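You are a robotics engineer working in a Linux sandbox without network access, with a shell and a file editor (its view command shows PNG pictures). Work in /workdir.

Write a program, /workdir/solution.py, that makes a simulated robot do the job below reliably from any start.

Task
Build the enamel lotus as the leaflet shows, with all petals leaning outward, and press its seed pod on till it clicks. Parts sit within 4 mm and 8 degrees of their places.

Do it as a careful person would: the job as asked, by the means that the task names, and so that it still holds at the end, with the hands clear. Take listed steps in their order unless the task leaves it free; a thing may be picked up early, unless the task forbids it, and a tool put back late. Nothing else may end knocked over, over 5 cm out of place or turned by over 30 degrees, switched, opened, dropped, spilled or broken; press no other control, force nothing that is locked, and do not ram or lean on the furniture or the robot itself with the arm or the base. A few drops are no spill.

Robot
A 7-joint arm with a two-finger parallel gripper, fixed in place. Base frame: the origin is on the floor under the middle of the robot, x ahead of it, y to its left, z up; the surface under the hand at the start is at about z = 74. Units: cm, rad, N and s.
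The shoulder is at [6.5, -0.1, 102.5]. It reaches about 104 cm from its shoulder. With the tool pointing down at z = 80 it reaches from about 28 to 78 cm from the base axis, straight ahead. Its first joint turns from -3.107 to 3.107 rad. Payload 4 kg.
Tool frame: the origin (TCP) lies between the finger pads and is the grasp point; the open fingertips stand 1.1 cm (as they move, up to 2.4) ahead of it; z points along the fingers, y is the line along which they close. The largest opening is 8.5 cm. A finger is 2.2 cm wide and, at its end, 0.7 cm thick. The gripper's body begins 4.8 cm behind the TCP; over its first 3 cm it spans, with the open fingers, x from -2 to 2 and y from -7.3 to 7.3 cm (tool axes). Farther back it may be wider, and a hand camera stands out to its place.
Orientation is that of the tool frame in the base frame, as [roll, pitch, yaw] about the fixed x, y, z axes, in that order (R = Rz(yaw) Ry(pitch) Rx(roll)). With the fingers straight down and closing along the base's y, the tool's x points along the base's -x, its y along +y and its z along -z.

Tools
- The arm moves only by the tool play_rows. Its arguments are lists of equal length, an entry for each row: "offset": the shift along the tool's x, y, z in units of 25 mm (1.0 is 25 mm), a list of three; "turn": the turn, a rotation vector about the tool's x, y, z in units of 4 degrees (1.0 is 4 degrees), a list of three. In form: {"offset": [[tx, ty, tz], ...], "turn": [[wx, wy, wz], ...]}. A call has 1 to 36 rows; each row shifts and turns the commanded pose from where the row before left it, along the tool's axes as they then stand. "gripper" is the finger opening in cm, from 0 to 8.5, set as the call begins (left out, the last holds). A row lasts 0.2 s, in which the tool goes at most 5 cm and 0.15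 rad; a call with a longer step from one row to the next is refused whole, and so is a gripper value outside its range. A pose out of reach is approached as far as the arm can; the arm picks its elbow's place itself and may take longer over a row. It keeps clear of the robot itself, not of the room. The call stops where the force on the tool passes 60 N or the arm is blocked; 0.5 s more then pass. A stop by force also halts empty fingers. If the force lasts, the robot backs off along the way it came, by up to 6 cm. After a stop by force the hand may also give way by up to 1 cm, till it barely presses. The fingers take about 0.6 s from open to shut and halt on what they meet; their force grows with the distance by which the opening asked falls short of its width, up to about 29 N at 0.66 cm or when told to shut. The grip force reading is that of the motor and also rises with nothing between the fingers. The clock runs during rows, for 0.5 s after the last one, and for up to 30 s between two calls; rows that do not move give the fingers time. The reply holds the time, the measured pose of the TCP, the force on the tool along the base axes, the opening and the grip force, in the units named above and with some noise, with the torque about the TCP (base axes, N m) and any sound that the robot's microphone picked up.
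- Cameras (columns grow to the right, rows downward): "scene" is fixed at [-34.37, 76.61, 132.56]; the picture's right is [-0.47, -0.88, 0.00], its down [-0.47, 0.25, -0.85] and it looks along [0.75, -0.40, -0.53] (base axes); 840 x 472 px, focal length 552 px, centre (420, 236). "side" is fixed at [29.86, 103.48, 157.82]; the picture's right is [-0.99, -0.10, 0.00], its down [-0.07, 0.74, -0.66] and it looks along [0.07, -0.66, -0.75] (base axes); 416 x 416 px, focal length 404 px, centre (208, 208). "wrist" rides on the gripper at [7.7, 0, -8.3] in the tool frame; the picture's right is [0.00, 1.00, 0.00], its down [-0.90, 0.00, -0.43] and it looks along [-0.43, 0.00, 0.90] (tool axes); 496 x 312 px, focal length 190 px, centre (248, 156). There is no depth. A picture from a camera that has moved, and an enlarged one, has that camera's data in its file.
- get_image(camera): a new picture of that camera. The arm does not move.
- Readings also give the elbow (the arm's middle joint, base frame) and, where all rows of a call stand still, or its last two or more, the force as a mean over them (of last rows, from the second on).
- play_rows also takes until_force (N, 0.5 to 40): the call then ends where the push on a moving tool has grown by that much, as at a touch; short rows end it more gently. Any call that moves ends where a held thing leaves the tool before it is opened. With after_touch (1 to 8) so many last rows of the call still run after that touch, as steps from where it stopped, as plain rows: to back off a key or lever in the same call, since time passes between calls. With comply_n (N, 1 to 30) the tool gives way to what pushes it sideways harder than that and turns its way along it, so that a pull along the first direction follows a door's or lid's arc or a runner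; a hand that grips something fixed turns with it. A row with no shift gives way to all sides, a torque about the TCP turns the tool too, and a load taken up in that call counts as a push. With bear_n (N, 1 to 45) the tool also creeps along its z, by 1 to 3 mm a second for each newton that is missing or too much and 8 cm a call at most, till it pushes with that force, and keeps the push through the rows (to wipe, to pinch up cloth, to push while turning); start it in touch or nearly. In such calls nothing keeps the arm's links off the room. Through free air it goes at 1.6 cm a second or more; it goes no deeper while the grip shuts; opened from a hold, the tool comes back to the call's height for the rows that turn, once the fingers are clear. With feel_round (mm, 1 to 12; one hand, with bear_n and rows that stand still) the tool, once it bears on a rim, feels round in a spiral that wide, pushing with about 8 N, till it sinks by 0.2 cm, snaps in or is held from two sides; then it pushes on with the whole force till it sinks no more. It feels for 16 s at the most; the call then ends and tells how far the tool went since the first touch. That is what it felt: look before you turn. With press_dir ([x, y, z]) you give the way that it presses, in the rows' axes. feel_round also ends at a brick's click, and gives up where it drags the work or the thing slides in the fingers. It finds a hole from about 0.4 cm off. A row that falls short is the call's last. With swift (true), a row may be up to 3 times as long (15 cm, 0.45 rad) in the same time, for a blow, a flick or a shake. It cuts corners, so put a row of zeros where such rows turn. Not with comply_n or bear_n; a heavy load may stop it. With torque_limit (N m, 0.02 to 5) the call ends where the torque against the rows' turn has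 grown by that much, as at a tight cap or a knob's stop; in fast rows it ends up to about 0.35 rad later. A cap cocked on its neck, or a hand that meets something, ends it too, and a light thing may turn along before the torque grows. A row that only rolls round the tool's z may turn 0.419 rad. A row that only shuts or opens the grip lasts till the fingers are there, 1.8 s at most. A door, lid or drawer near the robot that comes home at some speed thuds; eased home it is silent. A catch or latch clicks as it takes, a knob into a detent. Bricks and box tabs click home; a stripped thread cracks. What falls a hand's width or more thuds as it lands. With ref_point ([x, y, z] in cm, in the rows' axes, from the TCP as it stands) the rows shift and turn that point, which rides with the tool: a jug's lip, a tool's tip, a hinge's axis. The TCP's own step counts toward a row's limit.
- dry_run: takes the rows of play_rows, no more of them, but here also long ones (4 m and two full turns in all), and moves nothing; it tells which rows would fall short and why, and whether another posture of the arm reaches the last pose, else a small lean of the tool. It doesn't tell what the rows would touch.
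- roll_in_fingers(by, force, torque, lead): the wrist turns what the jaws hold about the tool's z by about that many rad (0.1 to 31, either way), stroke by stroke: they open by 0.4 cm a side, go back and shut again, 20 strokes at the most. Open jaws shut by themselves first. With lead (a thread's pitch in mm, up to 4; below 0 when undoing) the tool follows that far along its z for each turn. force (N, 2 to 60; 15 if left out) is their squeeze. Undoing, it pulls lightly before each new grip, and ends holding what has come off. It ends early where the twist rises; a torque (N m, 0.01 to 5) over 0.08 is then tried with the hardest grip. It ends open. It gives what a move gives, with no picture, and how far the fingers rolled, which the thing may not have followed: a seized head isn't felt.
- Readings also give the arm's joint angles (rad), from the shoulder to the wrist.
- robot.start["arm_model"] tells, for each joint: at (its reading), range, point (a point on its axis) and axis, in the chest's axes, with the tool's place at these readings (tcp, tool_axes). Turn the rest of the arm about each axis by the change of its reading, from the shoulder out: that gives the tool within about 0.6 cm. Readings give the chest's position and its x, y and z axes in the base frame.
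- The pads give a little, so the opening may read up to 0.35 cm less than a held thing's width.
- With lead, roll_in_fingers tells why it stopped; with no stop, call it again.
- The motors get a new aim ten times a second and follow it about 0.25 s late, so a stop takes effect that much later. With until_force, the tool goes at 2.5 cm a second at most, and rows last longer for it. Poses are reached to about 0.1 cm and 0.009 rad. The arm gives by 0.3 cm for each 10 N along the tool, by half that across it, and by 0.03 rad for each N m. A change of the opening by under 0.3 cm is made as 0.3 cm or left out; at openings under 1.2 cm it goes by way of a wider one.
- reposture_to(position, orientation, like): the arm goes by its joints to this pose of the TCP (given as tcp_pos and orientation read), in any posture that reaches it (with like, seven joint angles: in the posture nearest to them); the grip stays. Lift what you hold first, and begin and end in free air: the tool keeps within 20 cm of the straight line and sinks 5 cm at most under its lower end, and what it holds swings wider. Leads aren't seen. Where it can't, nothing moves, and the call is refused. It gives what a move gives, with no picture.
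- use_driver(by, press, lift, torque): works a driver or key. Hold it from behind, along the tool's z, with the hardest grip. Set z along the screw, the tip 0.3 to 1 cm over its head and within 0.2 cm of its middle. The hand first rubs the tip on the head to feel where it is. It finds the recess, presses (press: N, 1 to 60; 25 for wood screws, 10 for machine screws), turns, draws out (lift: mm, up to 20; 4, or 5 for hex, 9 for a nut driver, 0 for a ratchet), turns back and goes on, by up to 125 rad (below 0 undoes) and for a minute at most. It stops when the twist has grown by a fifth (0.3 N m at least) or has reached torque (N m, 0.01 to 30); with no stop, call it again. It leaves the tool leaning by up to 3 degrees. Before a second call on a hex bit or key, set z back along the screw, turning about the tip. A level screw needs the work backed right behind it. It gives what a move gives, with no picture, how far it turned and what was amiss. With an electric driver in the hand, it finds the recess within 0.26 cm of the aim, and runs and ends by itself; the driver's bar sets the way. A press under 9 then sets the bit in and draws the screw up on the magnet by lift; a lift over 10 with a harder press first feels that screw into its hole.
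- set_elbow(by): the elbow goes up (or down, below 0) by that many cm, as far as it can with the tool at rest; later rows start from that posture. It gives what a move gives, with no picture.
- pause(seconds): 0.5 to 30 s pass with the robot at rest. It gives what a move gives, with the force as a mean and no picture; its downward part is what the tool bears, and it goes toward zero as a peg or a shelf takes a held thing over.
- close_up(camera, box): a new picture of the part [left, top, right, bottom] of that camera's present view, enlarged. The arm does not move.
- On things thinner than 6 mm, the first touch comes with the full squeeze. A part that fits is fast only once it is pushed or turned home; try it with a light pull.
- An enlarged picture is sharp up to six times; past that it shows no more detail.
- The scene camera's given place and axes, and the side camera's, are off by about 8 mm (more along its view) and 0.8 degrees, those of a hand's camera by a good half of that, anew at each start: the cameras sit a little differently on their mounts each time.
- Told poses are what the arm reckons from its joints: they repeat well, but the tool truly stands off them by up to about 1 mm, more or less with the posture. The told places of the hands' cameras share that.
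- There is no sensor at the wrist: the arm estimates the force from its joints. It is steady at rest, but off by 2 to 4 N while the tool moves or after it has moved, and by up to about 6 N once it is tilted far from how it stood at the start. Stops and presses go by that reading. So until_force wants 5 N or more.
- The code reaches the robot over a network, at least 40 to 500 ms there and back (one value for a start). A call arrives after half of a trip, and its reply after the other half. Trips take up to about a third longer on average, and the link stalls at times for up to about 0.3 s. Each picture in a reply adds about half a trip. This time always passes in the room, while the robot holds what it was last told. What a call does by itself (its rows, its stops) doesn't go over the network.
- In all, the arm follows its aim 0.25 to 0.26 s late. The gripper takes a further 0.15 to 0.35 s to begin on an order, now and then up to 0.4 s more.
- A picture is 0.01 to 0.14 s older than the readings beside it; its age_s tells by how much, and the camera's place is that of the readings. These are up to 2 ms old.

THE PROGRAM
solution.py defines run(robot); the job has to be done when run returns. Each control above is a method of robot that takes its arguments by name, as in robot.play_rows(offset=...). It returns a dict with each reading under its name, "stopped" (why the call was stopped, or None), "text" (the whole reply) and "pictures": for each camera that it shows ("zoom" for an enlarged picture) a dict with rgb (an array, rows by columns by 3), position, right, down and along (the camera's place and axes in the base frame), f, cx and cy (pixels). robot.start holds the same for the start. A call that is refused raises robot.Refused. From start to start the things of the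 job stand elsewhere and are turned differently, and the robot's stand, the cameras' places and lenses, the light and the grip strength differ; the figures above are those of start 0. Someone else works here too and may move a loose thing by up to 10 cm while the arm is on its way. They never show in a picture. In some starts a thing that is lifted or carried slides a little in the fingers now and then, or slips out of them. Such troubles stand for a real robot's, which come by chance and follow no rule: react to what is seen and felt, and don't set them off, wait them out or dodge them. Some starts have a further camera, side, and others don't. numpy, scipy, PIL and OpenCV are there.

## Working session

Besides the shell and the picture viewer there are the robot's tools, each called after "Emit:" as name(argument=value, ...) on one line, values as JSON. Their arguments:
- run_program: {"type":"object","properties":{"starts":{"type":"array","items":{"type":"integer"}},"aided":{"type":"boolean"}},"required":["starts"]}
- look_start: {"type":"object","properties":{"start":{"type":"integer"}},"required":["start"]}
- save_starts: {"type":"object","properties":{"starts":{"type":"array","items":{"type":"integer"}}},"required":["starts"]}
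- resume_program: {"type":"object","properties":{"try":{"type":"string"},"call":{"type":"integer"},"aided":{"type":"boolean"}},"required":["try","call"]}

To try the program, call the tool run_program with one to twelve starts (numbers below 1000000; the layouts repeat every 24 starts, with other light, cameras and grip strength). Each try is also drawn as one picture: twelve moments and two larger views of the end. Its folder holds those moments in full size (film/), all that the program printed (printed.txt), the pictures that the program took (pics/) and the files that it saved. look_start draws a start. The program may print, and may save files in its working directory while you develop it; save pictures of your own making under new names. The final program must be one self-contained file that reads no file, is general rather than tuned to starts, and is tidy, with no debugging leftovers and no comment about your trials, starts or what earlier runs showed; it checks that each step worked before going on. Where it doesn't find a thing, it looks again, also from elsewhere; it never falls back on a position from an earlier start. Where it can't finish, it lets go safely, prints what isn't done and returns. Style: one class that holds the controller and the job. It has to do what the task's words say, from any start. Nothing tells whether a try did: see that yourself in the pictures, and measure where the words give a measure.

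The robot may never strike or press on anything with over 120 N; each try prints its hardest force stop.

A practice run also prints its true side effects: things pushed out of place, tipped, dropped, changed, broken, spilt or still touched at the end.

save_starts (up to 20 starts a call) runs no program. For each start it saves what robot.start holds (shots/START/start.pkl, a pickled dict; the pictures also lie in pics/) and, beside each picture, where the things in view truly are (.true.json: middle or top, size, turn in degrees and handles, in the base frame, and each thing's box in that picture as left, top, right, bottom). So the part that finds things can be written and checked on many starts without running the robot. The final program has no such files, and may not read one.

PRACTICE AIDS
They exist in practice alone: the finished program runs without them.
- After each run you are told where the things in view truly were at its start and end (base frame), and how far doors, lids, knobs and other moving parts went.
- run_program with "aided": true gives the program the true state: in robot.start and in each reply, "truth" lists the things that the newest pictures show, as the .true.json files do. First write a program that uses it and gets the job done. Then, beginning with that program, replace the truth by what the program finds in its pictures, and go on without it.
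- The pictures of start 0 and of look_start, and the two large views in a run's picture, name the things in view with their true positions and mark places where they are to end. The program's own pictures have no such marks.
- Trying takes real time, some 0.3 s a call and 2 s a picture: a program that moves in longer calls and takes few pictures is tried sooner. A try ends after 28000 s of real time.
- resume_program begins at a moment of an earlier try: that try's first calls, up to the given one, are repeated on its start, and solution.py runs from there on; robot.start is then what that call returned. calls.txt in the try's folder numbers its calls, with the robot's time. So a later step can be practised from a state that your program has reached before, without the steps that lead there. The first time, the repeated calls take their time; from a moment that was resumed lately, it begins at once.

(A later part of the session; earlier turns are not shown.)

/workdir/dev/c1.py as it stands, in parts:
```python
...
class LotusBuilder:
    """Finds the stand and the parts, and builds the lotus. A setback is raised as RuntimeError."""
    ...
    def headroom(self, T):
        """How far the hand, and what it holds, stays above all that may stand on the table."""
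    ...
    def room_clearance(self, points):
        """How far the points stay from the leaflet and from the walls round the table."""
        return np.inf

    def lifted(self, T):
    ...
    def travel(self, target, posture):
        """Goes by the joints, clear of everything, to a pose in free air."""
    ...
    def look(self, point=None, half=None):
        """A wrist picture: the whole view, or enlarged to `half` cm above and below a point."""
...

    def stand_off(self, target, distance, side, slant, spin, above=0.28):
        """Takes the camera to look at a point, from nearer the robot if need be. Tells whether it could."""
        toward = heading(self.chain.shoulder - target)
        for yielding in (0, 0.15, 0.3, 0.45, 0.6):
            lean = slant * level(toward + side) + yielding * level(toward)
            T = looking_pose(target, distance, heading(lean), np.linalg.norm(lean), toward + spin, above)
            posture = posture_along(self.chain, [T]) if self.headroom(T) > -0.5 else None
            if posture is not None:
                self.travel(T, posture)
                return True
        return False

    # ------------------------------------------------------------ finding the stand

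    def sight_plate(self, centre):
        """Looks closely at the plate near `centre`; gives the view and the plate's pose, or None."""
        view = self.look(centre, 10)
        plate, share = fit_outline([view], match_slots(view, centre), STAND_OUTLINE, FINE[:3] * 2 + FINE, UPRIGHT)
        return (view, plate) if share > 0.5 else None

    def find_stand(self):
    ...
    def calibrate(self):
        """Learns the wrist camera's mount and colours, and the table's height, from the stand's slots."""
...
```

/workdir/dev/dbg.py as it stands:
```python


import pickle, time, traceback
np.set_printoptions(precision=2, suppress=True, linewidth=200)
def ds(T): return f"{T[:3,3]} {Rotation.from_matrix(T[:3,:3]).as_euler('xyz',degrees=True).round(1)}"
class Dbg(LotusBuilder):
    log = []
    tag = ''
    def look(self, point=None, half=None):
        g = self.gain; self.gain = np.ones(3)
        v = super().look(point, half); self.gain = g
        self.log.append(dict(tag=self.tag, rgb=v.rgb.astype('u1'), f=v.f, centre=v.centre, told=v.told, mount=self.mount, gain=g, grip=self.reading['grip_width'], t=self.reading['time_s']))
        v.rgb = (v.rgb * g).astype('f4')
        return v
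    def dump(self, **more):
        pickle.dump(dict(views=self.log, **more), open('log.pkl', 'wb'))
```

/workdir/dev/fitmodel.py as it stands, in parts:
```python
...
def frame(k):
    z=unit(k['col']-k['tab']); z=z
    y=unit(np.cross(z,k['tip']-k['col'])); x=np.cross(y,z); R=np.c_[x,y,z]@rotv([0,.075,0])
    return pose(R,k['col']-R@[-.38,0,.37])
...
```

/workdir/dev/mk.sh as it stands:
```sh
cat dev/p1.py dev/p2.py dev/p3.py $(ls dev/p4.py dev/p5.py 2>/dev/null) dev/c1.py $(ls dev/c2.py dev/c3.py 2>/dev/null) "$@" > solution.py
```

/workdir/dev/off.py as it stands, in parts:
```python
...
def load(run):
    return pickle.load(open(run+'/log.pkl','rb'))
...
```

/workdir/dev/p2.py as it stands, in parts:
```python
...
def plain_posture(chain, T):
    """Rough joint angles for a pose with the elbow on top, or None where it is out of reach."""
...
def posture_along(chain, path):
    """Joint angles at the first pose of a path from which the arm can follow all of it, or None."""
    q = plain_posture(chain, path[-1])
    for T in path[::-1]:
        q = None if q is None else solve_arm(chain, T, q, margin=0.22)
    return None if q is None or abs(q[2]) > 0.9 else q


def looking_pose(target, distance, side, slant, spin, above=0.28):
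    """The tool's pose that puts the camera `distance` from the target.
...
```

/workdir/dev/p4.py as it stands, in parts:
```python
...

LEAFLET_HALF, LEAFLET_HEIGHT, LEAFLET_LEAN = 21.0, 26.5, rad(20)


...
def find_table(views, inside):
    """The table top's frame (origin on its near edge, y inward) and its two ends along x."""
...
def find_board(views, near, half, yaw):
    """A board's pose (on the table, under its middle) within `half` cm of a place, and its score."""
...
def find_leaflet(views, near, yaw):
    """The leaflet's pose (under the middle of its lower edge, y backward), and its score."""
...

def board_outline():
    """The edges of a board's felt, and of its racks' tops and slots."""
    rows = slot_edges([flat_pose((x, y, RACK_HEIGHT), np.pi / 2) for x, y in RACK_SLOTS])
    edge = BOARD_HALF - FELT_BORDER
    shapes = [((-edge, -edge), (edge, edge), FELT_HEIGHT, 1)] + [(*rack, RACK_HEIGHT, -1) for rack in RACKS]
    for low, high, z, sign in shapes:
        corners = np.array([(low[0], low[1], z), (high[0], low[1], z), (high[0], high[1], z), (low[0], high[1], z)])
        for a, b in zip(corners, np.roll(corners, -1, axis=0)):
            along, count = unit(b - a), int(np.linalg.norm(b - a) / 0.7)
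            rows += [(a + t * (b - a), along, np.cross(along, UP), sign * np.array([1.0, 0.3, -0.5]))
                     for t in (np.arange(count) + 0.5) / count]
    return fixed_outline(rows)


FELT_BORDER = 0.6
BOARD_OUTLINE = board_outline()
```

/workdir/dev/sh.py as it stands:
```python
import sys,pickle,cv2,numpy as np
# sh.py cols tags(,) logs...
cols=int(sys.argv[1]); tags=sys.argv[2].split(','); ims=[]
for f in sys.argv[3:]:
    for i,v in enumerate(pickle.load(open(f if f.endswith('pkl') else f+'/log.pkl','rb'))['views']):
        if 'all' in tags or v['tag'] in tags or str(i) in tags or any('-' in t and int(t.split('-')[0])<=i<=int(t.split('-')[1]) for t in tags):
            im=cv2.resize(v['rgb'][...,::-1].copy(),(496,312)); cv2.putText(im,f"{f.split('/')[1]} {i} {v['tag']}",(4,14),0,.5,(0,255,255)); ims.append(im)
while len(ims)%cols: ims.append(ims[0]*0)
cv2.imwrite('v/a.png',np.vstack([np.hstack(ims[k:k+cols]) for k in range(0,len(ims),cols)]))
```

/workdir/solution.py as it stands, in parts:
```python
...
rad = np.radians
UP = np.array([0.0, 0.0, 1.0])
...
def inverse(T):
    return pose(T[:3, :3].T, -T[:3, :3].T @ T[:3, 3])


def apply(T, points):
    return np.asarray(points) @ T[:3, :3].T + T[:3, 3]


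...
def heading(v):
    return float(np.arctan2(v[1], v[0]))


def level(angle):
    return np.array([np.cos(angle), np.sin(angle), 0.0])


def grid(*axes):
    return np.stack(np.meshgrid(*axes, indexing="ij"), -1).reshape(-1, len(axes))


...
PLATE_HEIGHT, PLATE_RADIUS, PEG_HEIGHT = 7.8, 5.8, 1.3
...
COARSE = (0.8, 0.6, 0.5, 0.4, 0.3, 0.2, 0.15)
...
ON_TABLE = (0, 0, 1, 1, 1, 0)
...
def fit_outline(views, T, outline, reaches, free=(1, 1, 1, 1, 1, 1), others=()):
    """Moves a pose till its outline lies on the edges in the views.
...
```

View /workdir/v/a.png

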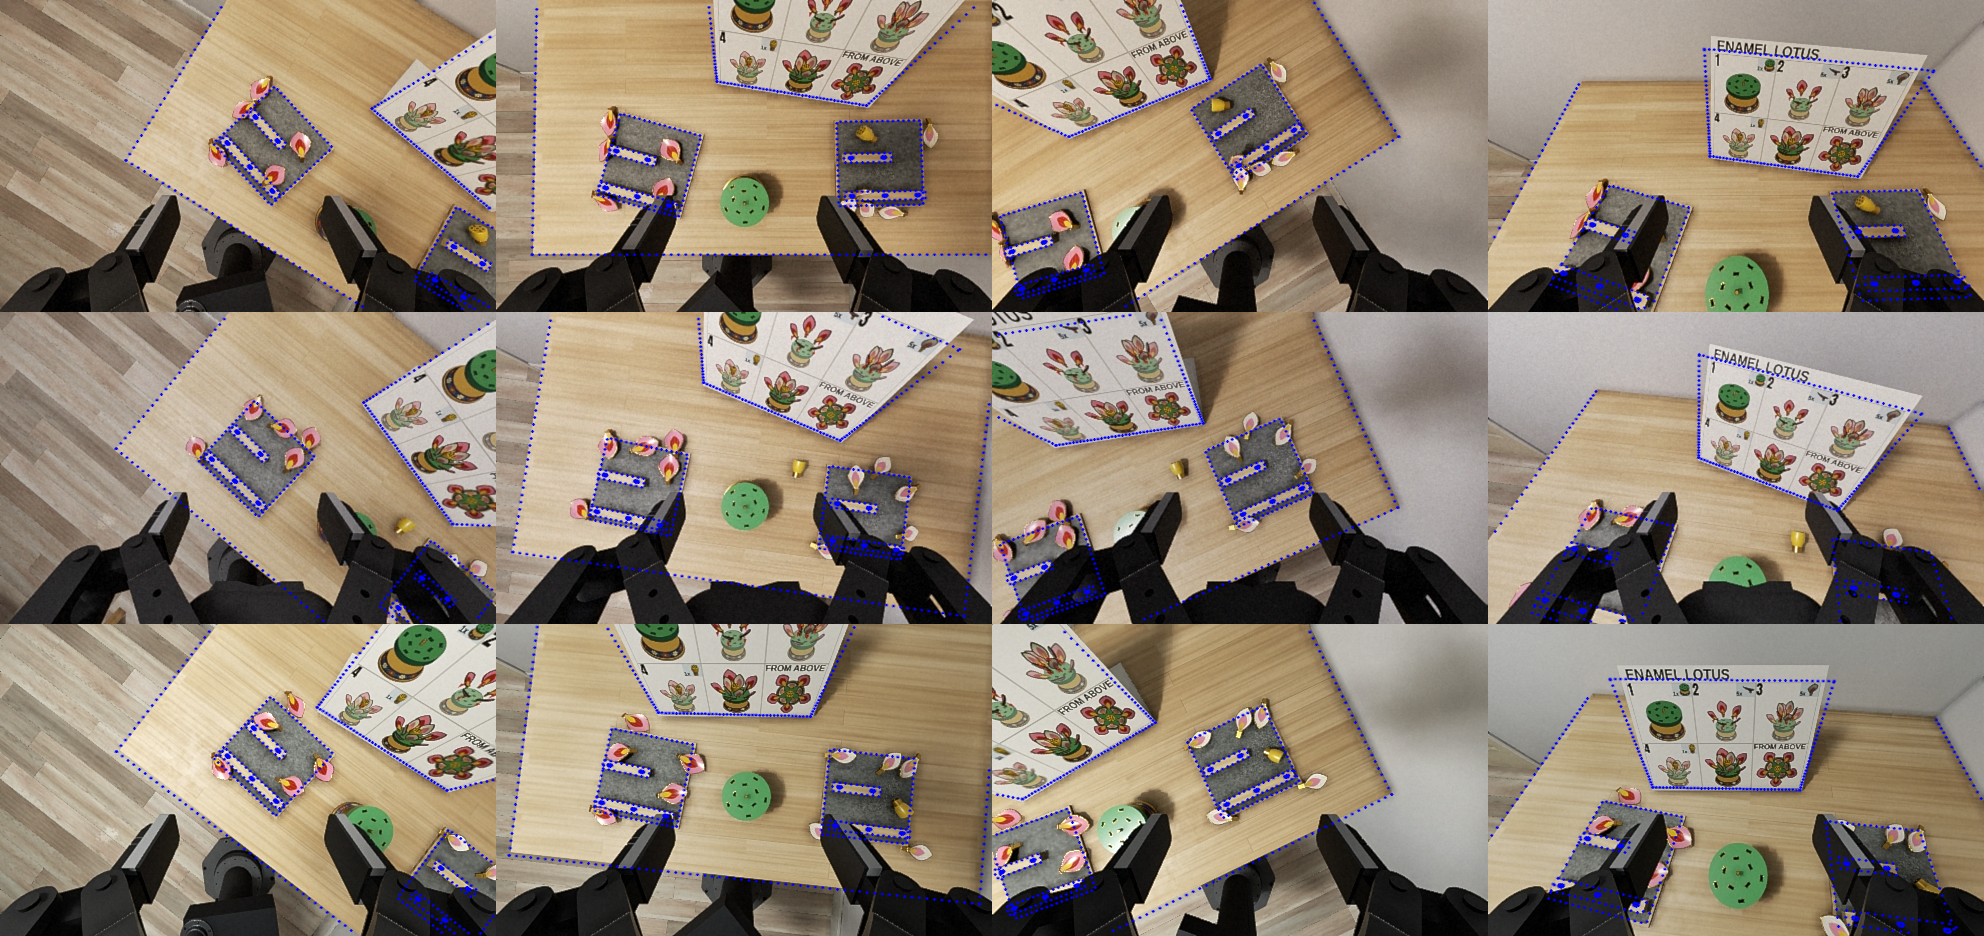

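```bash
cd /workdir && cat >> dev/t3.py <<'EOF'
EOF
sed -e 's/^for run in .*/for run in ["runs\/014_start0","runs\/014_start4","runs\/014_start13"]:/' -e 's/^    pts=.*/    px=np.array({0:[(222,36),(439,55)],4:[(222,32),(435,83)],13:[(129,41),(342,41)]}[num(run)]); r=least_squares(lambda x:(project(V[-1],apply(lf[0],[[-21+x[2],x[0],x[1]],[21+x[2],x[0],x[1]]]))-px).ravel(),[10,26,0]); print("TOP",r.x,r.fun)/' -e '/if num(run) in/d' -e '/^sheet/d' dev/t3.py > /tmp/t.py && python /tmp/t.py | grep TOP
```

```text
TOP [14.03 26.49  0.24] [ 0.02 -0.26 -0.02  0.24]
TOP [14.26 26.54  0.35] [ 0.29 -1.15 -0.23  0.94]
TOP [13.93 26.72  0.11] [ 0.01 -0.93 -0.01  0.91]
```

```bash
cd /workdir && python - <<'EOF'
s=open('dev/p4.py').read()
s=s.replace("21.0, 26.5, rad(20)\n","21.0, 26.5, rad(28)\nFELT_BORDER = 0.6\n").replace("\n\nFELT_BORDER = 0.6\nBOARD_OUTLINE","\n\nBOARD_OUTLINE")
s=s.replace('''def board_outline():''','''def leaflet_distance(leaflet, points):
    """How far points are, at least, from the leaflet and the foot behind it."""
    x, y, z = apply(inverse(leaflet), points).T
    before = z * np.sin(LEAFLET_LEAN) - y * np.cos(LEAFLET_LEAN)
    return np.max([np.abs(x) - LEAFLET_HALF, z - LEAFLET_HEIGHT, before, -y, y - 25], axis=0)


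def board_outline():''')
open('dev/p4.py','w').write(s)
s=open('dev/c1.py').read()
s=s.replace('''        return np.inf
''','''        if self.top is None:
            return np.inf
        along = apply(inverse(self.top.frame), points)[:, 0]
        return min(leaflet_distance(self.leaflet, points).min() - 1.0,
                   along.min() - self.top.ends[0], self.top.ends[1] - along.max())
''')
s+='''
    # ------------------------------------------------------------ finding the rest

    def survey_room(self):
        """Finds the table's edges, the leaflet and the two boards. Gives the views that it took."""
        foot = np.r_[self.chain.shoulder[:2], self.table]
        stand = self.plate[:3, 3] - PLATE_HEIGHT * UP
        views = []
        for spread in (0.55, 0.9, 0.3):
            for bearing, reach, distance, slant, above in ((spread, 68, 54, 0.22, 0.2), (0, 68, 54, 0.22, 0.2),
                                                           (0, 85, 60, 0.6, 0.1), (-spread, 68, 54, 0.22, 0.2)):
                if self.stand_off(foot + reach * level(heading(stand - foot) + bearing), distance, 0, slant, 0, above):
                    views.append(self.look())
            top = find_table(views, stand)
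            along, inward, yaw = top.frame[:3, 0], top.frame[:3, 1], heading(top.frame[:, 0])
            leaflet, likeness = find_leaflet(views, stand + 35 * inward, yaw)
            boards = [fit_outline(views, find_board(views, stand + side * 30 * along + 5 * inward, 22, yaw)[0],
                                  BOARD_OUTLINE, (1.2, 1.0) + COARSE[:5], ON_TABLE) for side in (-1, 1)]
            if likeness > 0.5 and min(share for _, share in boards) > 0.5:
                self.top, self.leaflet, self.boards = top, leaflet, [T for T, _ in boards]
                return views
        raise RuntimeError("the boards and the leaflet were not all found")

    def views_round(self, centre, half):
        """Views of a place from three sides, enlarged to `half` cm round it."""
        return [self.look(centre, half) for side, spin in ((-1.9, -1.2), (0, 0), (1.9, 1.2))
                if self.stand_off(centre, 19 + half, side, 0.4, spin)]
'''
open('dev/c1.py','w').write(s)
EOF
cat > dev/e8.py <<'EOF'
def run(robot):
    b=Dbg(robot); b.log.clear(); t0=time.time()
    try:
        b.tag='cal'; b.calibrate(); print(ds(b.plate))
        b.tag='wide'; b.survey_room()
        for k,B in enumerate(list(b.boards)):
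            b.tag=f'zone{k}'; V=b.views_round(B[:3,3],21)
            b.boards[k],s=fit_outline(V,B,BOARD_OUTLINE,COARSE,ON_TABLE); print(len(V),ds(b.boards[k]),round(s,2))
        print('t',b.reading['time_s'],round(time.time()-t0))
    except Exception: traceback.print_exc()
    b.dump(mount=b.mount,plate=b.plate,boards=b.boards,top=b.top,leaflet=b.leaflet,start={k:v for k,v in robot.start.items() if k!='pictures'},truth=b.reading.get('truth'))
EOF
sh dev/mk.sh dev/dbg.py dev/e8.py; python -c "exec(open('solution.py').read())"
```

```text
(no output)
```

Emit:
run_program(starts=[0,1,2,3,4,5,6,7,8,9], aided=true)

```text
start 0: the program ran to its end; ended at 122 s after 54 calls; force stops 0; side effects: none; picture: runs/015_start0/film.png
truly, at the start (base frame, cm): lotus stand middle [38.8, 32.6, 78.5], turned 101.0 degrees; large petal middle [11.4, 58.5, 74.8], turned -51.0 degrees; large petal middle [33.6, 54.7, 75.2], turned 83.0 degrees; large petal middle [24.3, 48.7, 76.0], turned 20.0 degrees; large petal middle [21.9, 68.0, 75.0], turned -135.0 degrees; large petal middle [27.5, 73.0, 74.5], turned -126.0 degrees; small petal middle [60.0, 13.8, 79.1], turned 46.0 degrees; small petal middle [55.2, 11.5, 75.8], turned 15.0 degrees; small petal middle [64.3, 1.0, 74.7], turned 89.0 degrees; small petal middle [59.5, 7.9, 75.6], turned 11.0 degrees; small petal middle [87.0, 9.1, 74.5], turned -133.0 degrees; seed pod middle [73.4, 21.4, 76.4], turned -140.0 degrees; large petal board middle [26.6, 56.8, 75.2], turned -60.0 degrees
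truly, at the end (base frame, cm): lotus stand middle [38.8, 32.6, 78.5], turned 101.0 degrees; large petal middle [11.4, 58.5, 74.8], turned -51.0 degrees; large petal middle [33.6, 54.7, 75.2], turned 83.0 degrees; large petal middle [24.3, 48.7, 76.0], turned 20.0 degrees; large petal middle [21.9, 68.0, 75.0], turned -135.0 degrees; large petal middle [27.5, 73.0, 74.5], turned -126.0 degrees; small petal middle [60.0, 13.8, 79.1], turned 46.0 degrees; small petal middle [55.2, 11.5, 75.8], turned 15.0 degrees; small petal middle [64.3, 1.0, 74.7], turned 89.0 degrees; small petal middle [59.5, 7.9, 75.6], turned 11.0 degrees; small petal middle [87.0, 9.1, 74.5], turned -133.0 degrees; seed pod middle [73.4, 21.4, 76.4], turned -140.0 degrees; small petal board middle [71.3, 13.1, 75.2], turned -44.0 degrees
[38.78 32.62 81.88] [ 0.   0.  11.3]
3 [26.55 56.71 74.08] [  0.    0.  -60.4] 0.87
3 [71.23 13.14 74.08] [  0.   0. -44.] 0.84
t 121.9 56

start 1: the program ran to its end; ended at 116 s after 50 calls; force stops 0; side effects: none; picture: runs/015_start1/film.png
truly, at the start (base frame, cm): lotus stand middle [50.4, 27.8, 78.5], turned 94.0 degrees; large petal middle [12.7, 57.5, 74.3], turned -148.0 degrees; large petal middle [25.7, 48.9, 76.1], turned 108.0 degrees; large petal middle [42.3, 60.0, 74.8], turned 101.0 degrees; large petal middle [20.9, 67.2, 74.7], turned 106.0 degrees; large petal middle [35.2, 48.5, 75.0], turned 144.0 degrees; small petal middle [57.0, 14.4, 75.3], turned -85.0 degrees; small petal middle [70.7, 27.6, 75.3], turned 123.0 degrees; small petal middle [64.4, 4.8, 75.8], turned 74.0 degrees; small petal middle [73.7, 9.7, 76.0], turned -72.0 degrees; small petal middle [79.0, 19.1, 75.3], turned -138.0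 degrees; seed pod middle [84.3, 11.3, 76.4], turned -60.0 degrees
truly, at the end (base frame, cm): lotus stand middle [50.4, 27.8, 78.5], turned 94.0 degrees; large petal middle [12.7, 57.5, 74.3], turned -148.0 degrees; large petal middle [25.7, 48.9, 76.1], turned 108.0 degrees; large petal middle [42.3, 60.0, 74.8], turned 101.0 degrees; large petal middle [20.9, 67.2, 74.7], turned 106.0 degrees; large petal middle [35.2, 48.5, 75.0], turned 144.0 degrees; small petal middle [57.0, 14.4, 75.3], turned -85.0 degrees; small petal middle [70.7, 27.6, 75.3], turned 123.0 degrees; small petal middle [64.4, 4.8, 75.8], turned 74.0 degrees; small petal middle [73.7, 9.7, 76.0], turned -72.0 degrees; small petal middle [79.0, 19.1, 75.3], turned -138.0 degrees; seed pod middle [84.3, 11.3, 76.4], turned -60.0 degrees; small petal board middle [71.7, 13.9, 75.2], turned -52.0 degrees
[50.42 27.85 81.79] [0.  0.  3.5]
3 [28.73 54.65 73.99] [  0.    0.  -38.3] 0.86
3 [71.73 13.92 73.99] [  0.    0.  -52.5] 0.79
t 115.5 52

start 2: the program ran to its end; ended at 124 s after 49 calls; force stops 0; side effects: none; picture: runs/015_start2/film.png
truly, at the start (base frame, cm): lotus stand middle [35.3, 37.4, 78.5], turned 26.0 degrees; large petal middle [7.7, 61.5, 75.0], turned -117.0 degrees; large petal middle [19.5, 45.2, 74.6], turned 139.0 degrees; large petal middle [27.0, 62.2, 76.4], turned -150.0 degrees; large petal middle [20.5, 72.9, 75.0], turned 7.0 degrees; large petal middle [32.1, 56.1, 75.2], turned 72.0 degrees; small petal middle [57.9, 12.5, 76.4], turned 87.0 degrees; small petal middle [59.2, 4.2, 74.5], turned -54.0 degrees; small petal middle [70.8, 5.7, 76.1], turned 21.0 degrees; small petal middle [71.0, 28.0, 75.4], turned 8.0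 degrees; small petal middle [74.9, 20.6, 75.4], turned 108.0 degrees; seed pod middle [85.9, 17.4, 75.8], turned 116.0 degrees
truly, at the end (base frame, cm): lotus stand middle [35.3, 37.4, 78.5], turned 26.0 degrees; large petal middle [7.7, 61.5, 75.0], turned -117.0 degrees; large petal middle [19.5, 45.2, 74.6], turned 139.0 degrees; large petal middle [27.0, 62.2, 76.4], turned -150.0 degrees; large petal middle [20.5, 72.9, 75.0], turned 7.0 degrees; large petal middle [32.1, 56.1, 75.2], turned 72.0 degrees; small petal middle [57.9, 12.5, 76.4], turned 87.0 degrees; small petal middle [59.2, 4.2, 74.5], turned -54.0 degrees; small petal middle [70.8, 5.7, 76.1], turned 21.0 degrees; small petal middle [71.0, 28.0, 75.4], turned 8.0 degrees; small petal middle [74.9, 20.6, 75.4], turned 108.0 degrees; seed pod middle [85.9, 17.4, 75.8], turned 116.0 degrees; small petal board middle [70.2, 14.5, 75.2], turned -46.0 degrees
[35.27 37.41 81.89] [0. 0. 8.]
3 [23.79 60.5  74.09] [  0.    0.  -52.2] 0.78
3 [70.21 14.62 74.09] [  0.    0.  -46.5] 0.85
t 123.8 57

start 3: the program ran to its end; ended at 123 s after 47 calls; force stops 0; side effects: none; picture: runs/015_start3/film.png
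truly, at the start (base frame, cm): lotus stand middle [42.1, 26.5, 78.5], turned 57.0 degrees; large petal middle [34.5, 54.8, 75.0], turned -122.0 degrees; large petal middle [21.8, 65.5, 75.2], turned -30.0 degrees; large petal middle [24.9, 43.5, 75.2], turned -165.0 degrees; large petal middle [8.3, 54.9, 75.2], turned -55.0 degrees; large petal middle [29.5, 60.5, 74.7], turned 54.0 degrees; small petal middle [64.6, 28.7, 75.2], turned -34.0 degrees; small petal middle [62.4, 22.0, 76.2], turned 164.0 degrees; small petal middle [49.2, 10.0, 74.6], turned -28.0 degrees; small petal middle [77.9, 16.5, 74.5], turned -37.0 degrees; small petal middle [66.4, 17.7, 76.1], turned 27.0 degrees; seed pod middle [68.7, 3.6, 76.4], turned -18.0 degrees; small petal board middle [63.8, 12.9, 75.2], turned -57.0 degrees
truly, at the end (base frame, cm): lotus stand middle [42.1, 26.5, 78.5], turned 57.0 degrees; large petal middle [34.5, 54.8, 75.0], turned -122.0 degrees; large petal middle [21.8, 65.5, 75.2], turned -30.0 degrees; large petal middle [24.9, 43.5, 75.2], turned -165.0 degrees; large petal middle [8.3, 54.9, 75.2], turned -55.0 degrees; large petal middle [29.5, 60.5, 74.7], turned 54.0 degrees; small petal middle [64.6, 28.7, 75.2], turned -34.0 degrees; small petal middle [62.4, 22.0, 76.2], turned 164.0 degrees; small petal middle [49.2, 10.0, 74.6], turned -28.0 degrees; small petal middle [77.9, 16.5, 74.5], turned -37.0 degrees; small petal middle [66.4, 17.7, 76.1], turned 27.0 degrees; seed pod middle [68.7, 3.6, 76.4], turned -18.0 degrees; small petal board middle [63.8, 12.9, 75.2], turned -57.0 degrees
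[42.06 26.51 81.83] [ 0.   0.  39.4]
2 [19.02 52.48 74.03] [  0.    0.  -40.3] 0.82
3 [63.74 12.87 74.03] [  0.    0.  -57.2] 0.89
t 122.3 53

start 4: the program ran to its end; ended at 160 s after 62 calls; force stops 0; side effects: none; picture: runs/015_start4/film.png
truly, at the start (base frame, cm): lotus stand middle [52.9, 6.4, 78.5], turned 67.0 degrees; large petal middle [44.3, 50.2, 74.7], turned 62.0 degrees; large petal middle [58.7, 28.0, 75.2], turned 4.0 degrees; large petal middle [63.7, 45.5, 75.0], turned -164.0 degrees; large petal middle [66.1, 27.7, 74.7], turned 19.0 degrees; large petal middle [63.9, 35.9, 75.2], turned -61.0 degrees; small petal middle [63.1, -23.0, 75.4], turned 7.0 degrees; small petal middle [61.9, -37.8, 75.3], turned 118.0 degrees; small petal middle [50.4, -39.1, 75.3], turned -54.0 degrees; small petal middle [67.5, -29.7, 74.9], turned -87.0 degrees; small petal middle [43.0, -17.1, 75.3], turned -110.0 degrees; seed pod middle [63.9, -6.8, 75.5], turned -98.0 degrees; small petal board middle [54.5, -27.0, 75.2], turned -90.0 degrees
truly, at the end (base frame, cm): lotus stand middle [52.9, 6.4, 78.5], turned 67.0 degrees; large petal middle [44.3, 50.2, 74.7], turned 62.0 degrees; large petal middle [58.7, 28.0, 75.2], turned 4.0 degrees; large petal middle [63.7, 45.5, 75.0], turned -164.0 degrees; large petal middle [66.1, 27.7, 74.7], turned 19.0 degrees; large petal middle [63.9, 35.9, 75.2], turned -61.0 degrees; small petal middle [63.1, -23.0, 75.4], turned 7.0 degrees; small petal middle [61.9, -37.8, 75.3], turned 118.0 degrees; small petal middle [50.4, -39.1, 75.3], turned -54.0 degrees; small petal middle [67.5, -29.7, 74.9], turned -87.0 degrees; small petal middle [43.0, -17.1, 75.3], turned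 -110.0 degrees; seed pod middle [63.9, -6.8, 75.5], turned -98.0 degrees; small petal board middle [54.5, -27.0, 75.2], turned -90.0 degrees
[52.93  6.38 81.85] [ 0.  0. 49.]
3 [53.03 35.88 74.05] [  0.    0.  -94.1] 0.89
3 [ 54.59 -26.94  74.05] [  0.    0.  -90.1] 0.88
t 158.8 72

start 5: the program ran to its end; ended at 127 s after 54 calls; force stops 0; side effects: none; picture: runs/015_start5/film.png
truly, at the start (base frame, cm): lotus stand middle [34.0, 25.0, 78.5], turned -1.0 degrees; large petal middle [6.3, 52.1, 74.4], turned -70.0 degrees; large petal middle [31.2, 48.6, 75.0], turned 140.0 degrees; large petal middle [19.1, 42.8, 75.6], turned -90.0 degrees; large petal middle [21.1, 67.4, 75.2], turned -133.0 degrees; large petal middle [32.9, 63.3, 74.7], turned -2.0 degrees; small petal middle [63.4, 23.4, 75.3], turned -144.0 degrees; small petal middle [52.1, 6.9, 76.0], turned 94.0 degrees; small petal middle [71.0, -7.0, 74.5], turned 60.0 degrees; small petal middle [75.5, 13.5, 75.3], turned -105.0 degrees; small petal middle [54.8, 2.0, 75.0], turned -10.0 degrees; seed pod middle [73.1, 2.6, 76.4], turned 95.0 degrees; lotus leaflet middle [66.3, 48.1, 87.3], turned -37.0 degrees; small petal board middle [66.1, 9.1, 75.2], turned -42.0 degrees
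truly, at the end (base frame, cm): lotus stand middle [34.0, 25.0, 78.5], turned -1.0 degrees; large petal middle [6.3, 52.1, 74.4], turned -70.0 degrees; large petal middle [31.2, 48.6, 75.0], turned 140.0 degrees; large petal middle [19.1, 42.8, 75.6], turned -90.0 degrees; large petal middle [21.1, 67.4, 75.2], turned -133.0 degrees; large petal middle [32.9, 63.3, 74.7], turned -2.0 degrees; small petal middle [63.4, 23.4, 75.3], turned -144.0 degrees; small petal middle [52.1, 6.9, 76.0], turned 94.0 degrees; small petal middle [71.0, -7.0, 74.5], turned 60.0 degrees; small petal middle [75.5, 13.5, 75.3], turned -105.0 degrees; small petal middle [54.8, 2.0, 75.0], turned -10.0 degrees; seed pod middle [73.1, 2.6, 76.4], turned 95.0 degrees; small petal board middle [66.1, 9.1, 75.2], turned -42.0 degrees
[34.02 24.99 81.8 ] [ 0.   0.  52.5]
3 [22.9 54.6 74. ] [  0.   0. -44.] 0.84
3 [66.11  9.07 74.  ] [  0.    0.  -41.6] 0.84
t 126.6 56

start 6: the program ran to its end; ended at 114 s after 53 calls; force stops 0; side effects: none; picture: runs/015_start6/film.png
truly, at the start (base frame, cm): lotus stand middle [29.0, 44.4, 78.5], turned 4.0 degrees; large petal middle [3.1, 60.6, 76.0], turned 82.0 degrees; large petal middle [6.3, 81.1, 74.7], turned 29.0 degrees; large petal middle [10.9, 69.0, 75.3], turned 162.0 degrees; large petal middle [23.8, 69.3, 74.7], turned 12.0 degrees; large petal middle [14.1, 75.1, 75.0], turned -178.0 degrees; small petal middle [55.8, 23.5, 75.4], turned -120.0 degrees; small petal middle [47.2, 11.5, 74.6], turned -7.0 degrees; small petal middle [58.5, 32.2, 75.4], turned 32.0 degrees; small petal middle [66.8, 25.6, 74.6], turned -163.0 degrees; small petal middle [51.4, 40.2, 75.4], turned 163.0 degrees;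 seed pod middle [52.9, 33.9, 76.4], turned -80.0 degrees; small petal board middle [50.1, 26.7, 75.2], turned -40.0 degrees; lotus leaflet middle [51.2, 65.6, 87.3], turned -44.0 degrees
truly, at the end (base frame, cm): lotus stand middle [29.0, 44.4, 78.5], turned 4.0 degrees; large petal middle [3.1, 60.6, 76.0], turned 82.0 degrees; large petal middle [6.3, 81.1, 74.7], turned 29.0 degrees; large petal middle [10.9, 69.0, 75.3], turned 162.0 degrees; large petal middle [23.8, 69.3, 74.7], turned 12.0 degrees; large petal middle [14.1, 75.1, 75.0], turned -178.0 degrees; small petal middle [55.8, 23.5, 75.4], turned -120.0 degrees; small petal middle [47.2, 11.5, 74.6], turned -7.0 degrees; small petal middle [58.5, 32.2, 75.4], turned 32.0 degrees; small petal middle [66.8, 25.6, 74.6], turned -163.0 degrees; small petal middle [51.4, 40.2, 75.4], turned 163.0 degrees; seed pod middle [52.9, 33.9, 76.4], turned -80.0 degrees; lotus leaflet middle [51.2, 65.6, 87.3], turned -44.0 degrees; small petal board middle [50.1, 26.7, 75.2], turned -40.0 degrees
[28.92 44.43 81.86] [ 0.   0.  57.5]
3 [ 7.95 65.18 74.06] [  0.    0.  -22.9] 0.88
1 [50.12 26.66 74.06] [  0.    0.  -39.7] 0.92
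t 113.4 52

start 7: the program ran to its end; ended at 124 s after 54 calls; force stops 0; side effects: none; picture: runs/015_start7/film.png
truly, at the start (base frame, cm): lotus stand middle [35.6, 36.3, 78.5], turned -104.0 degrees; large petal middle [26.2, 70.9, 74.7], turned 14.0 degrees; large petal middle [33.6, 58.3, 75.0], turned 102.0 degrees; large petal middle [20.2, 55.3, 75.2], turned -10.0 degrees; large petal middle [8.7, 63.8, 74.8], turned -170.0 degrees; large petal middle [4.6, 54.2, 74.4], turned -46.0 degrees; small petal middle [61.9, -6.3, 74.5], turned -158.0 degrees; small petal middle [60.2, 0.8, 75.4], turned 153.0 degrees; small petal middle [70.6, 23.0, 75.3], turned 164.0 degrees; small petal middle [61.3, 26.8, 75.0], turned -105.0 degrees; small petal middle [70.0, 4.2, 75.3], turned 139.0 degrees; seed pod middle [76.3, 12.3, 76.4], turned 149.0 degrees
truly, at the end (base frame, cm): lotus stand middle [35.6, 36.3, 78.5], turned -104.0 degrees; large petal middle [26.2, 70.9, 74.7], turned 14.0 degrees; large petal middle [33.6, 58.3, 75.0], turned 102.0 degrees; large petal middle [20.2, 55.3, 75.2], turned -10.0 degrees; large petal middle [8.7, 63.8, 74.8], turned -170.0 degrees; large petal middle [4.6, 54.2, 74.4], turned -46.0 degrees; small petal middle [61.9, -6.3, 74.5], turned -158.0 degrees; small petal middle [60.2, 0.8, 75.4], turned 153.0 degrees; small petal middle [70.6, 23.0, 75.3], turned 164.0 degrees; small petal middle [61.3, 26.8, 75.0], turned -105.0 degrees; small petal middle [70.0, 4.2, 75.3], turned 139.0 degrees; seed pod middle [76.3, 12.3, 76.4], turned 149.0 degrees; small petal board middle [64.7, 12.4, 75.2], turned -45.0 degrees
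[35.74 36.31 81.81] [ 0.   0.  21.9]
3 [20.64 58.41 74.01] [  0.    0.  -38.6] 0.76
3 [64.9  12.39 74.01] [  0.    0.  -45.1] 0.73
t 123.3 56

start 8: the program ran to its end; ended at 135 s after 49 calls; force stops 0; side effects: none; picture: runs/015_start8/film.png
truly, at the start (base frame, cm): lotus stand middle [47.2, 14.1, 78.5], turned 94.0 degrees; large petal middle [71.1, 47.5, 75.2], turned 91.0 degrees; large petal middle [61.2, 33.8, 75.0], turned 85.0 degrees; large petal middle [59.6, 52.7, 76.5], turned -32.0 degrees; large petal middle [45.8, 44.2, 74.7], turned -159.0 degrees; large petal middle [46.3, 33.3, 74.4], turned 98.0 degrees; small petal middle [68.4, -33.8, 74.6], turned 44.0 degrees; small petal middle [68.4, -21.4, 75.4], turned -94.0 degrees; small petal middle [72.0, -16.8, 74.6], turned 117.0 degrees; small petal middle [63.7, -12.8, 76.1], turned 14.0 degrees; small petal middle [46.4, -31.4, 75.1], turned 114.0 degrees; seed pod middle [52.1, -22.4, 76.4], turned 115.0 degrees; large petal board middle [59.6, 43.4, 75.2], turned -89.0 degrees
truly, at the end (base frame, cm): lotus stand middle [47.2, 14.1, 78.5], turned 94.0 degrees; large petal middle [71.1, 47.5, 75.2], turned 91.0 degrees; large petal middle [61.2, 33.8, 75.0], turned 85.0 degrees; large petal middle [59.6, 52.7, 76.5], turned -32.0 degrees; large petal middle [45.8, 44.2, 74.7], turned -159.0 degrees; large petal middle [46.3, 33.3, 74.4], turned 98.0 degrees; small petal middle [68.4, -33.8, 74.6], turned 44.0 degrees; small petal middle [68.4, -21.4, 75.4], turned -94.0 degrees; small petal middle [72.0, -16.8, 74.6], turned 117.0 degrees; small petal middle [63.7, -12.8, 76.1], turned 14.0 degrees; small petal middle [46.4, -31.4, 75.1], turned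 114.0 degrees; seed pod middle [52.1, -22.4, 76.4], turned 115.0 degrees; small petal board middle [58.2, -19.0, 75.2], turned -96.0 degrees
[47.19 14.12 81.84] [0.  0.  3.9]
3 [59.64 43.48 74.04] [  0.    0.  -89.4] 0.8
3 [ 58.26 -18.9   74.04] [  0.    0.  -96.2] 0.92
t 134.3 61

start 9: the program ran to its end; ended at 126 s after 53 calls; force stops 0; side effects: none; picture: runs/015_start9/film.png
truly, at the start (base frame, cm): lotus stand middle [49.2, 34.3, 78.5], turned -158.0 degrees; large petal middle [12.0, 55.9, 74.4], turned -49.0 degrees; large petal middle [21.3, 42.4, 74.4], turned -163.0 degrees; large petal middle [32.9, 71.9, 74.7], turned 35.0 degrees; large petal middle [14.6, 69.2, 74.9], turned 11.0 degrees; large petal middle [33.3, 61.4, 75.2], turned 19.0 degrees; small petal middle [70.4, 28.8, 75.4], turned -58.0 degrees; small petal middle [59.2, 8.7, 75.8], turned 59.0 degrees; small petal middle [63.1, 9.8, 77.1], turned 166.0 degrees; small petal middle [59.0, 25.3, 74.9], turned 75.0 degrees; small petal middle [53.3, 14.6, 75.8], turned 57.0 degrees; seed pod middle [81.9, 17.4, 76.4], turned -151.0 degrees; small petal board middle [68.2, 15.9, 75.2], turned -45.0 degrees
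truly, at the end (base frame, cm): lotus stand middle [49.2, 34.3, 78.5], turned -158.0 degrees; large petal middle [12.0, 55.9, 74.4], turned -49.0 degrees; large petal middle [21.3, 42.4, 74.4], turned -163.0 degrees; large petal middle [32.9, 71.9, 74.7], turned 35.0 degrees; large petal middle [14.6, 69.2, 74.9], turned 11.0 degrees; large petal middle [33.3, 61.4, 75.2], turned 19.0 degrees; small petal middle [70.4, 28.8, 75.4], turned -58.0 degrees; small petal middle [59.2, 8.7, 75.8], turned 59.0 degrees; small petal middle [63.1, 9.8, 77.1], turned 166.0 degrees; small petal middle [59.0, 25.3, 74.9], turned 75.0 degrees; small petal middle [53.3, 14.6, 75.8], turned 57.0 degrees; seed pod middle [81.9, 17.4, 76.4], turned -151.0 degrees; small petal board middle [68.2, 15.9, 75.2], turned -45.0 degrees
[49.19 34.44 81.83] [ 0.   0.  40.4]
3 [24.78 60.7  74.03] [  0.    0.  -56.9] 0.86
3 [68.27 16.09 74.03] [  0.    0.  -44.9] 0.73
t 125.9 59
```

```bash
cd /workdir && python dev/sh.py 3 zone0,zone1 runs/015_start0 runs/015_start9 && cat > /tmp/t.py <<'EOF'
exec(open('dev/off.py').read())
for n,k in ((6,1),(3,0)):
    L=load(f'runs/015_start{n}')
    b=LotusBuilder(Record(start=L['start'])); b.top,b.leaflet,b.plate=L['top'],L['leaflet'],L['plate']
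    target=L['boards'][k][:3,3]; toward=heading(b.chain.shoulder-target)
    for side,spin in ((-1.9,-1.2),(0,0),(1.9,1.2)):
        out=[]
        for y in (0,.15,.3,.45,.6):
            lean=.4*level(toward+side)+y*level(toward)
            T=looking_pose(target,40,heading(lean),np.linalg.norm(lean),toward+spin,.28)
            q=plain_posture(b.chain,T)
            out.append((round(b.headroom(T),1),q is not None and q.round(2).tolist(),posture_along(b.chain,[T]) is not None))
        print(n,side,out)
EOF
python /tmp/t.py
```

```text
6 -1.9 [(np.float64(10.6), [1.08, 0.87, 0.0, 0.79, 0.43, 1.8, -1.64], True), (np.float64(8.7), [1.15, 0.67, 0.0, 1.18, 0.48, 1.55, -1.85], True), (np.float64(8.4), [1.25, 0.53, 0.0, 1.48, 0.57, 1.36, -2.1], True), (np.float64(6.3), [1.36, 0.44, 0.0, 1.74, 0.68, 1.22, -2.4], True), (np.float64(6.7), [1.49, 0.4, 0.0, 1.95, 0.82, 1.13, -2.76], True)]
6 0 [(np.float64(14.3), False, False), (np.float64(11.3), False, False), (np.float64(7.9), False, False), (np.float64(4.0), False, False), (np.float64(-0.3), False, False)]
6 1.9 [(np.float64(-10.2), [0.01, 0.87, 0.0, 0.79, -0.43, 1.8, 1.64], True), (np.float64(-8.3), [-0.07, 0.67, 0.0, 1.18, -0.48, 1.55, 1.85], True), (np.float64(-6.3), [-0.16, 0.53, 0.0, 1.48, -0.57, 1.36, 2.1], True), (np.float64(-4.3), [-0.27, 0.44, 0.0, 1.74, -0.68, 1.22, 2.4], True), (np.float64(-2.2), [-0.4, 0.4, 0.0, 1.95, -0.82, 1.13, 2.76], True)]
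3 -1.9 [(np.float64(-4.2), False, False), (np.float64(0.2), [1.91, 0.72, 0.0, 1.09, 0.48, 1.58, -1.81], True), (np.float64(4.7), [2.0, 0.57, 0.0, 1.41, 0.57, 1.37, -2.06], True), (np.float64(9.0), [2.1, 0.47, 0.0, 1.68, 0.69, 1.22, -2.36], True), (np.float64(9.2), [2.23, 0.43, 0.0, 1.9, 0.84, 1.12, -2.72], True)]
3 0 [(np.float64(14.2), False, False), (np.float64(11.3), False, False), (np.float64(7.9), False, False), (np.float64(4.0), False, False), (np.float64(-0.4), False, False)]
3 1.9 [(np.float64(12.5), False, False), (np.float64(14.1), [0.74, 0.72, 0.0, 1.09, -0.48, 1.58, 1.81], True), (np.float64(11.1), [0.65, 0.57, 0.0, 1.41, -0.57, 1.37, 2.06], True), (np.float64(8.8), [0.55, 0.47, 0.0, 1.68, -0.69, 1.22, 2.36], True), (np.float64(5.9), [0.43, 0.43, 0.0, 1.9, -0.84, 1.12, 2.72], True)]
```

View /workdir/v/a.png

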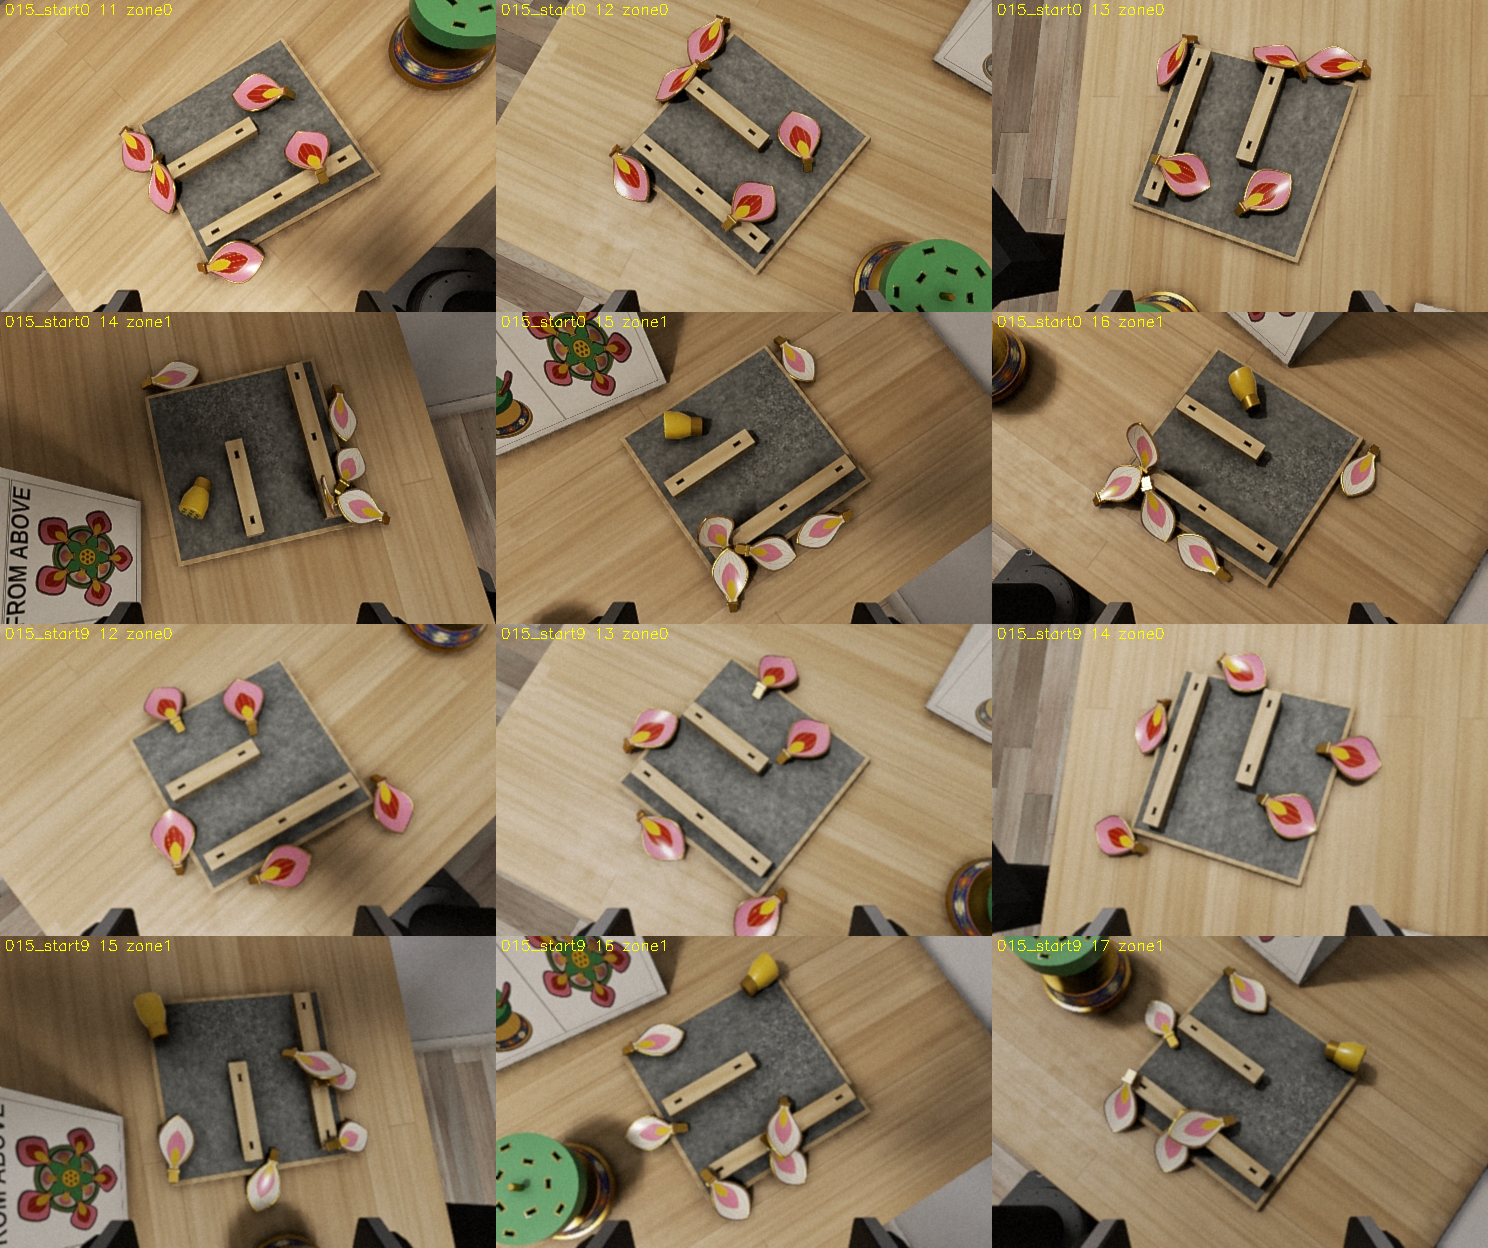

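```bash
cd /workdir && python - <<'EOF'
s=open('dev/c1.py').read()
a=s.index('    def stand_off'); b=s.index('    # ------------------------------------------------------------ finding the stand')
s=s[:a]+'''    def stand_off(self, target, distance, side, slant, spin, above=0.28):
        """Takes the camera to look at a point, as nearly as it can in the way asked. Tells whether it could.

        `side` and `spin` count from the heading toward the robot.
        """
        toward = heading(self.chain.shoulder - target)
        changes = grid(*[0.15 * np.arange(-4, 5)] * 2, [0.0, 0.25, 0.5])
        for change in changes[np.argsort(np.linalg.norm(changes, axis=1), kind="stable")]:
            lean = slant * level(toward + side) + change[0] * level(toward) + change[1] * level(toward + np.pi / 2)
            T = looking_pose(target, distance, heading(lean), np.linalg.norm(lean),
                             toward + spin * (1 - 2 * change[2]), above)
            posture = posture_along(self.chain, [T]) if self.headroom(T) > -0.5 else None
            if posture is not None:
                self.travel(T, posture)
                return True
        return False

'''+s[b:]
open('dev/c1.py','w').write(s)
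EOF
sed -i 's/; print(ds(b.plate))//; s/print(len(V),ds(b.boards\[k\]),round(s,2))/print(len(V),round(s,2),end=" ")/' dev/e8.py; sh dev/mk.sh dev/dbg.py dev/e8.py; python -c "exec(open('solution.py').read())"
```

```text
(no output)
```

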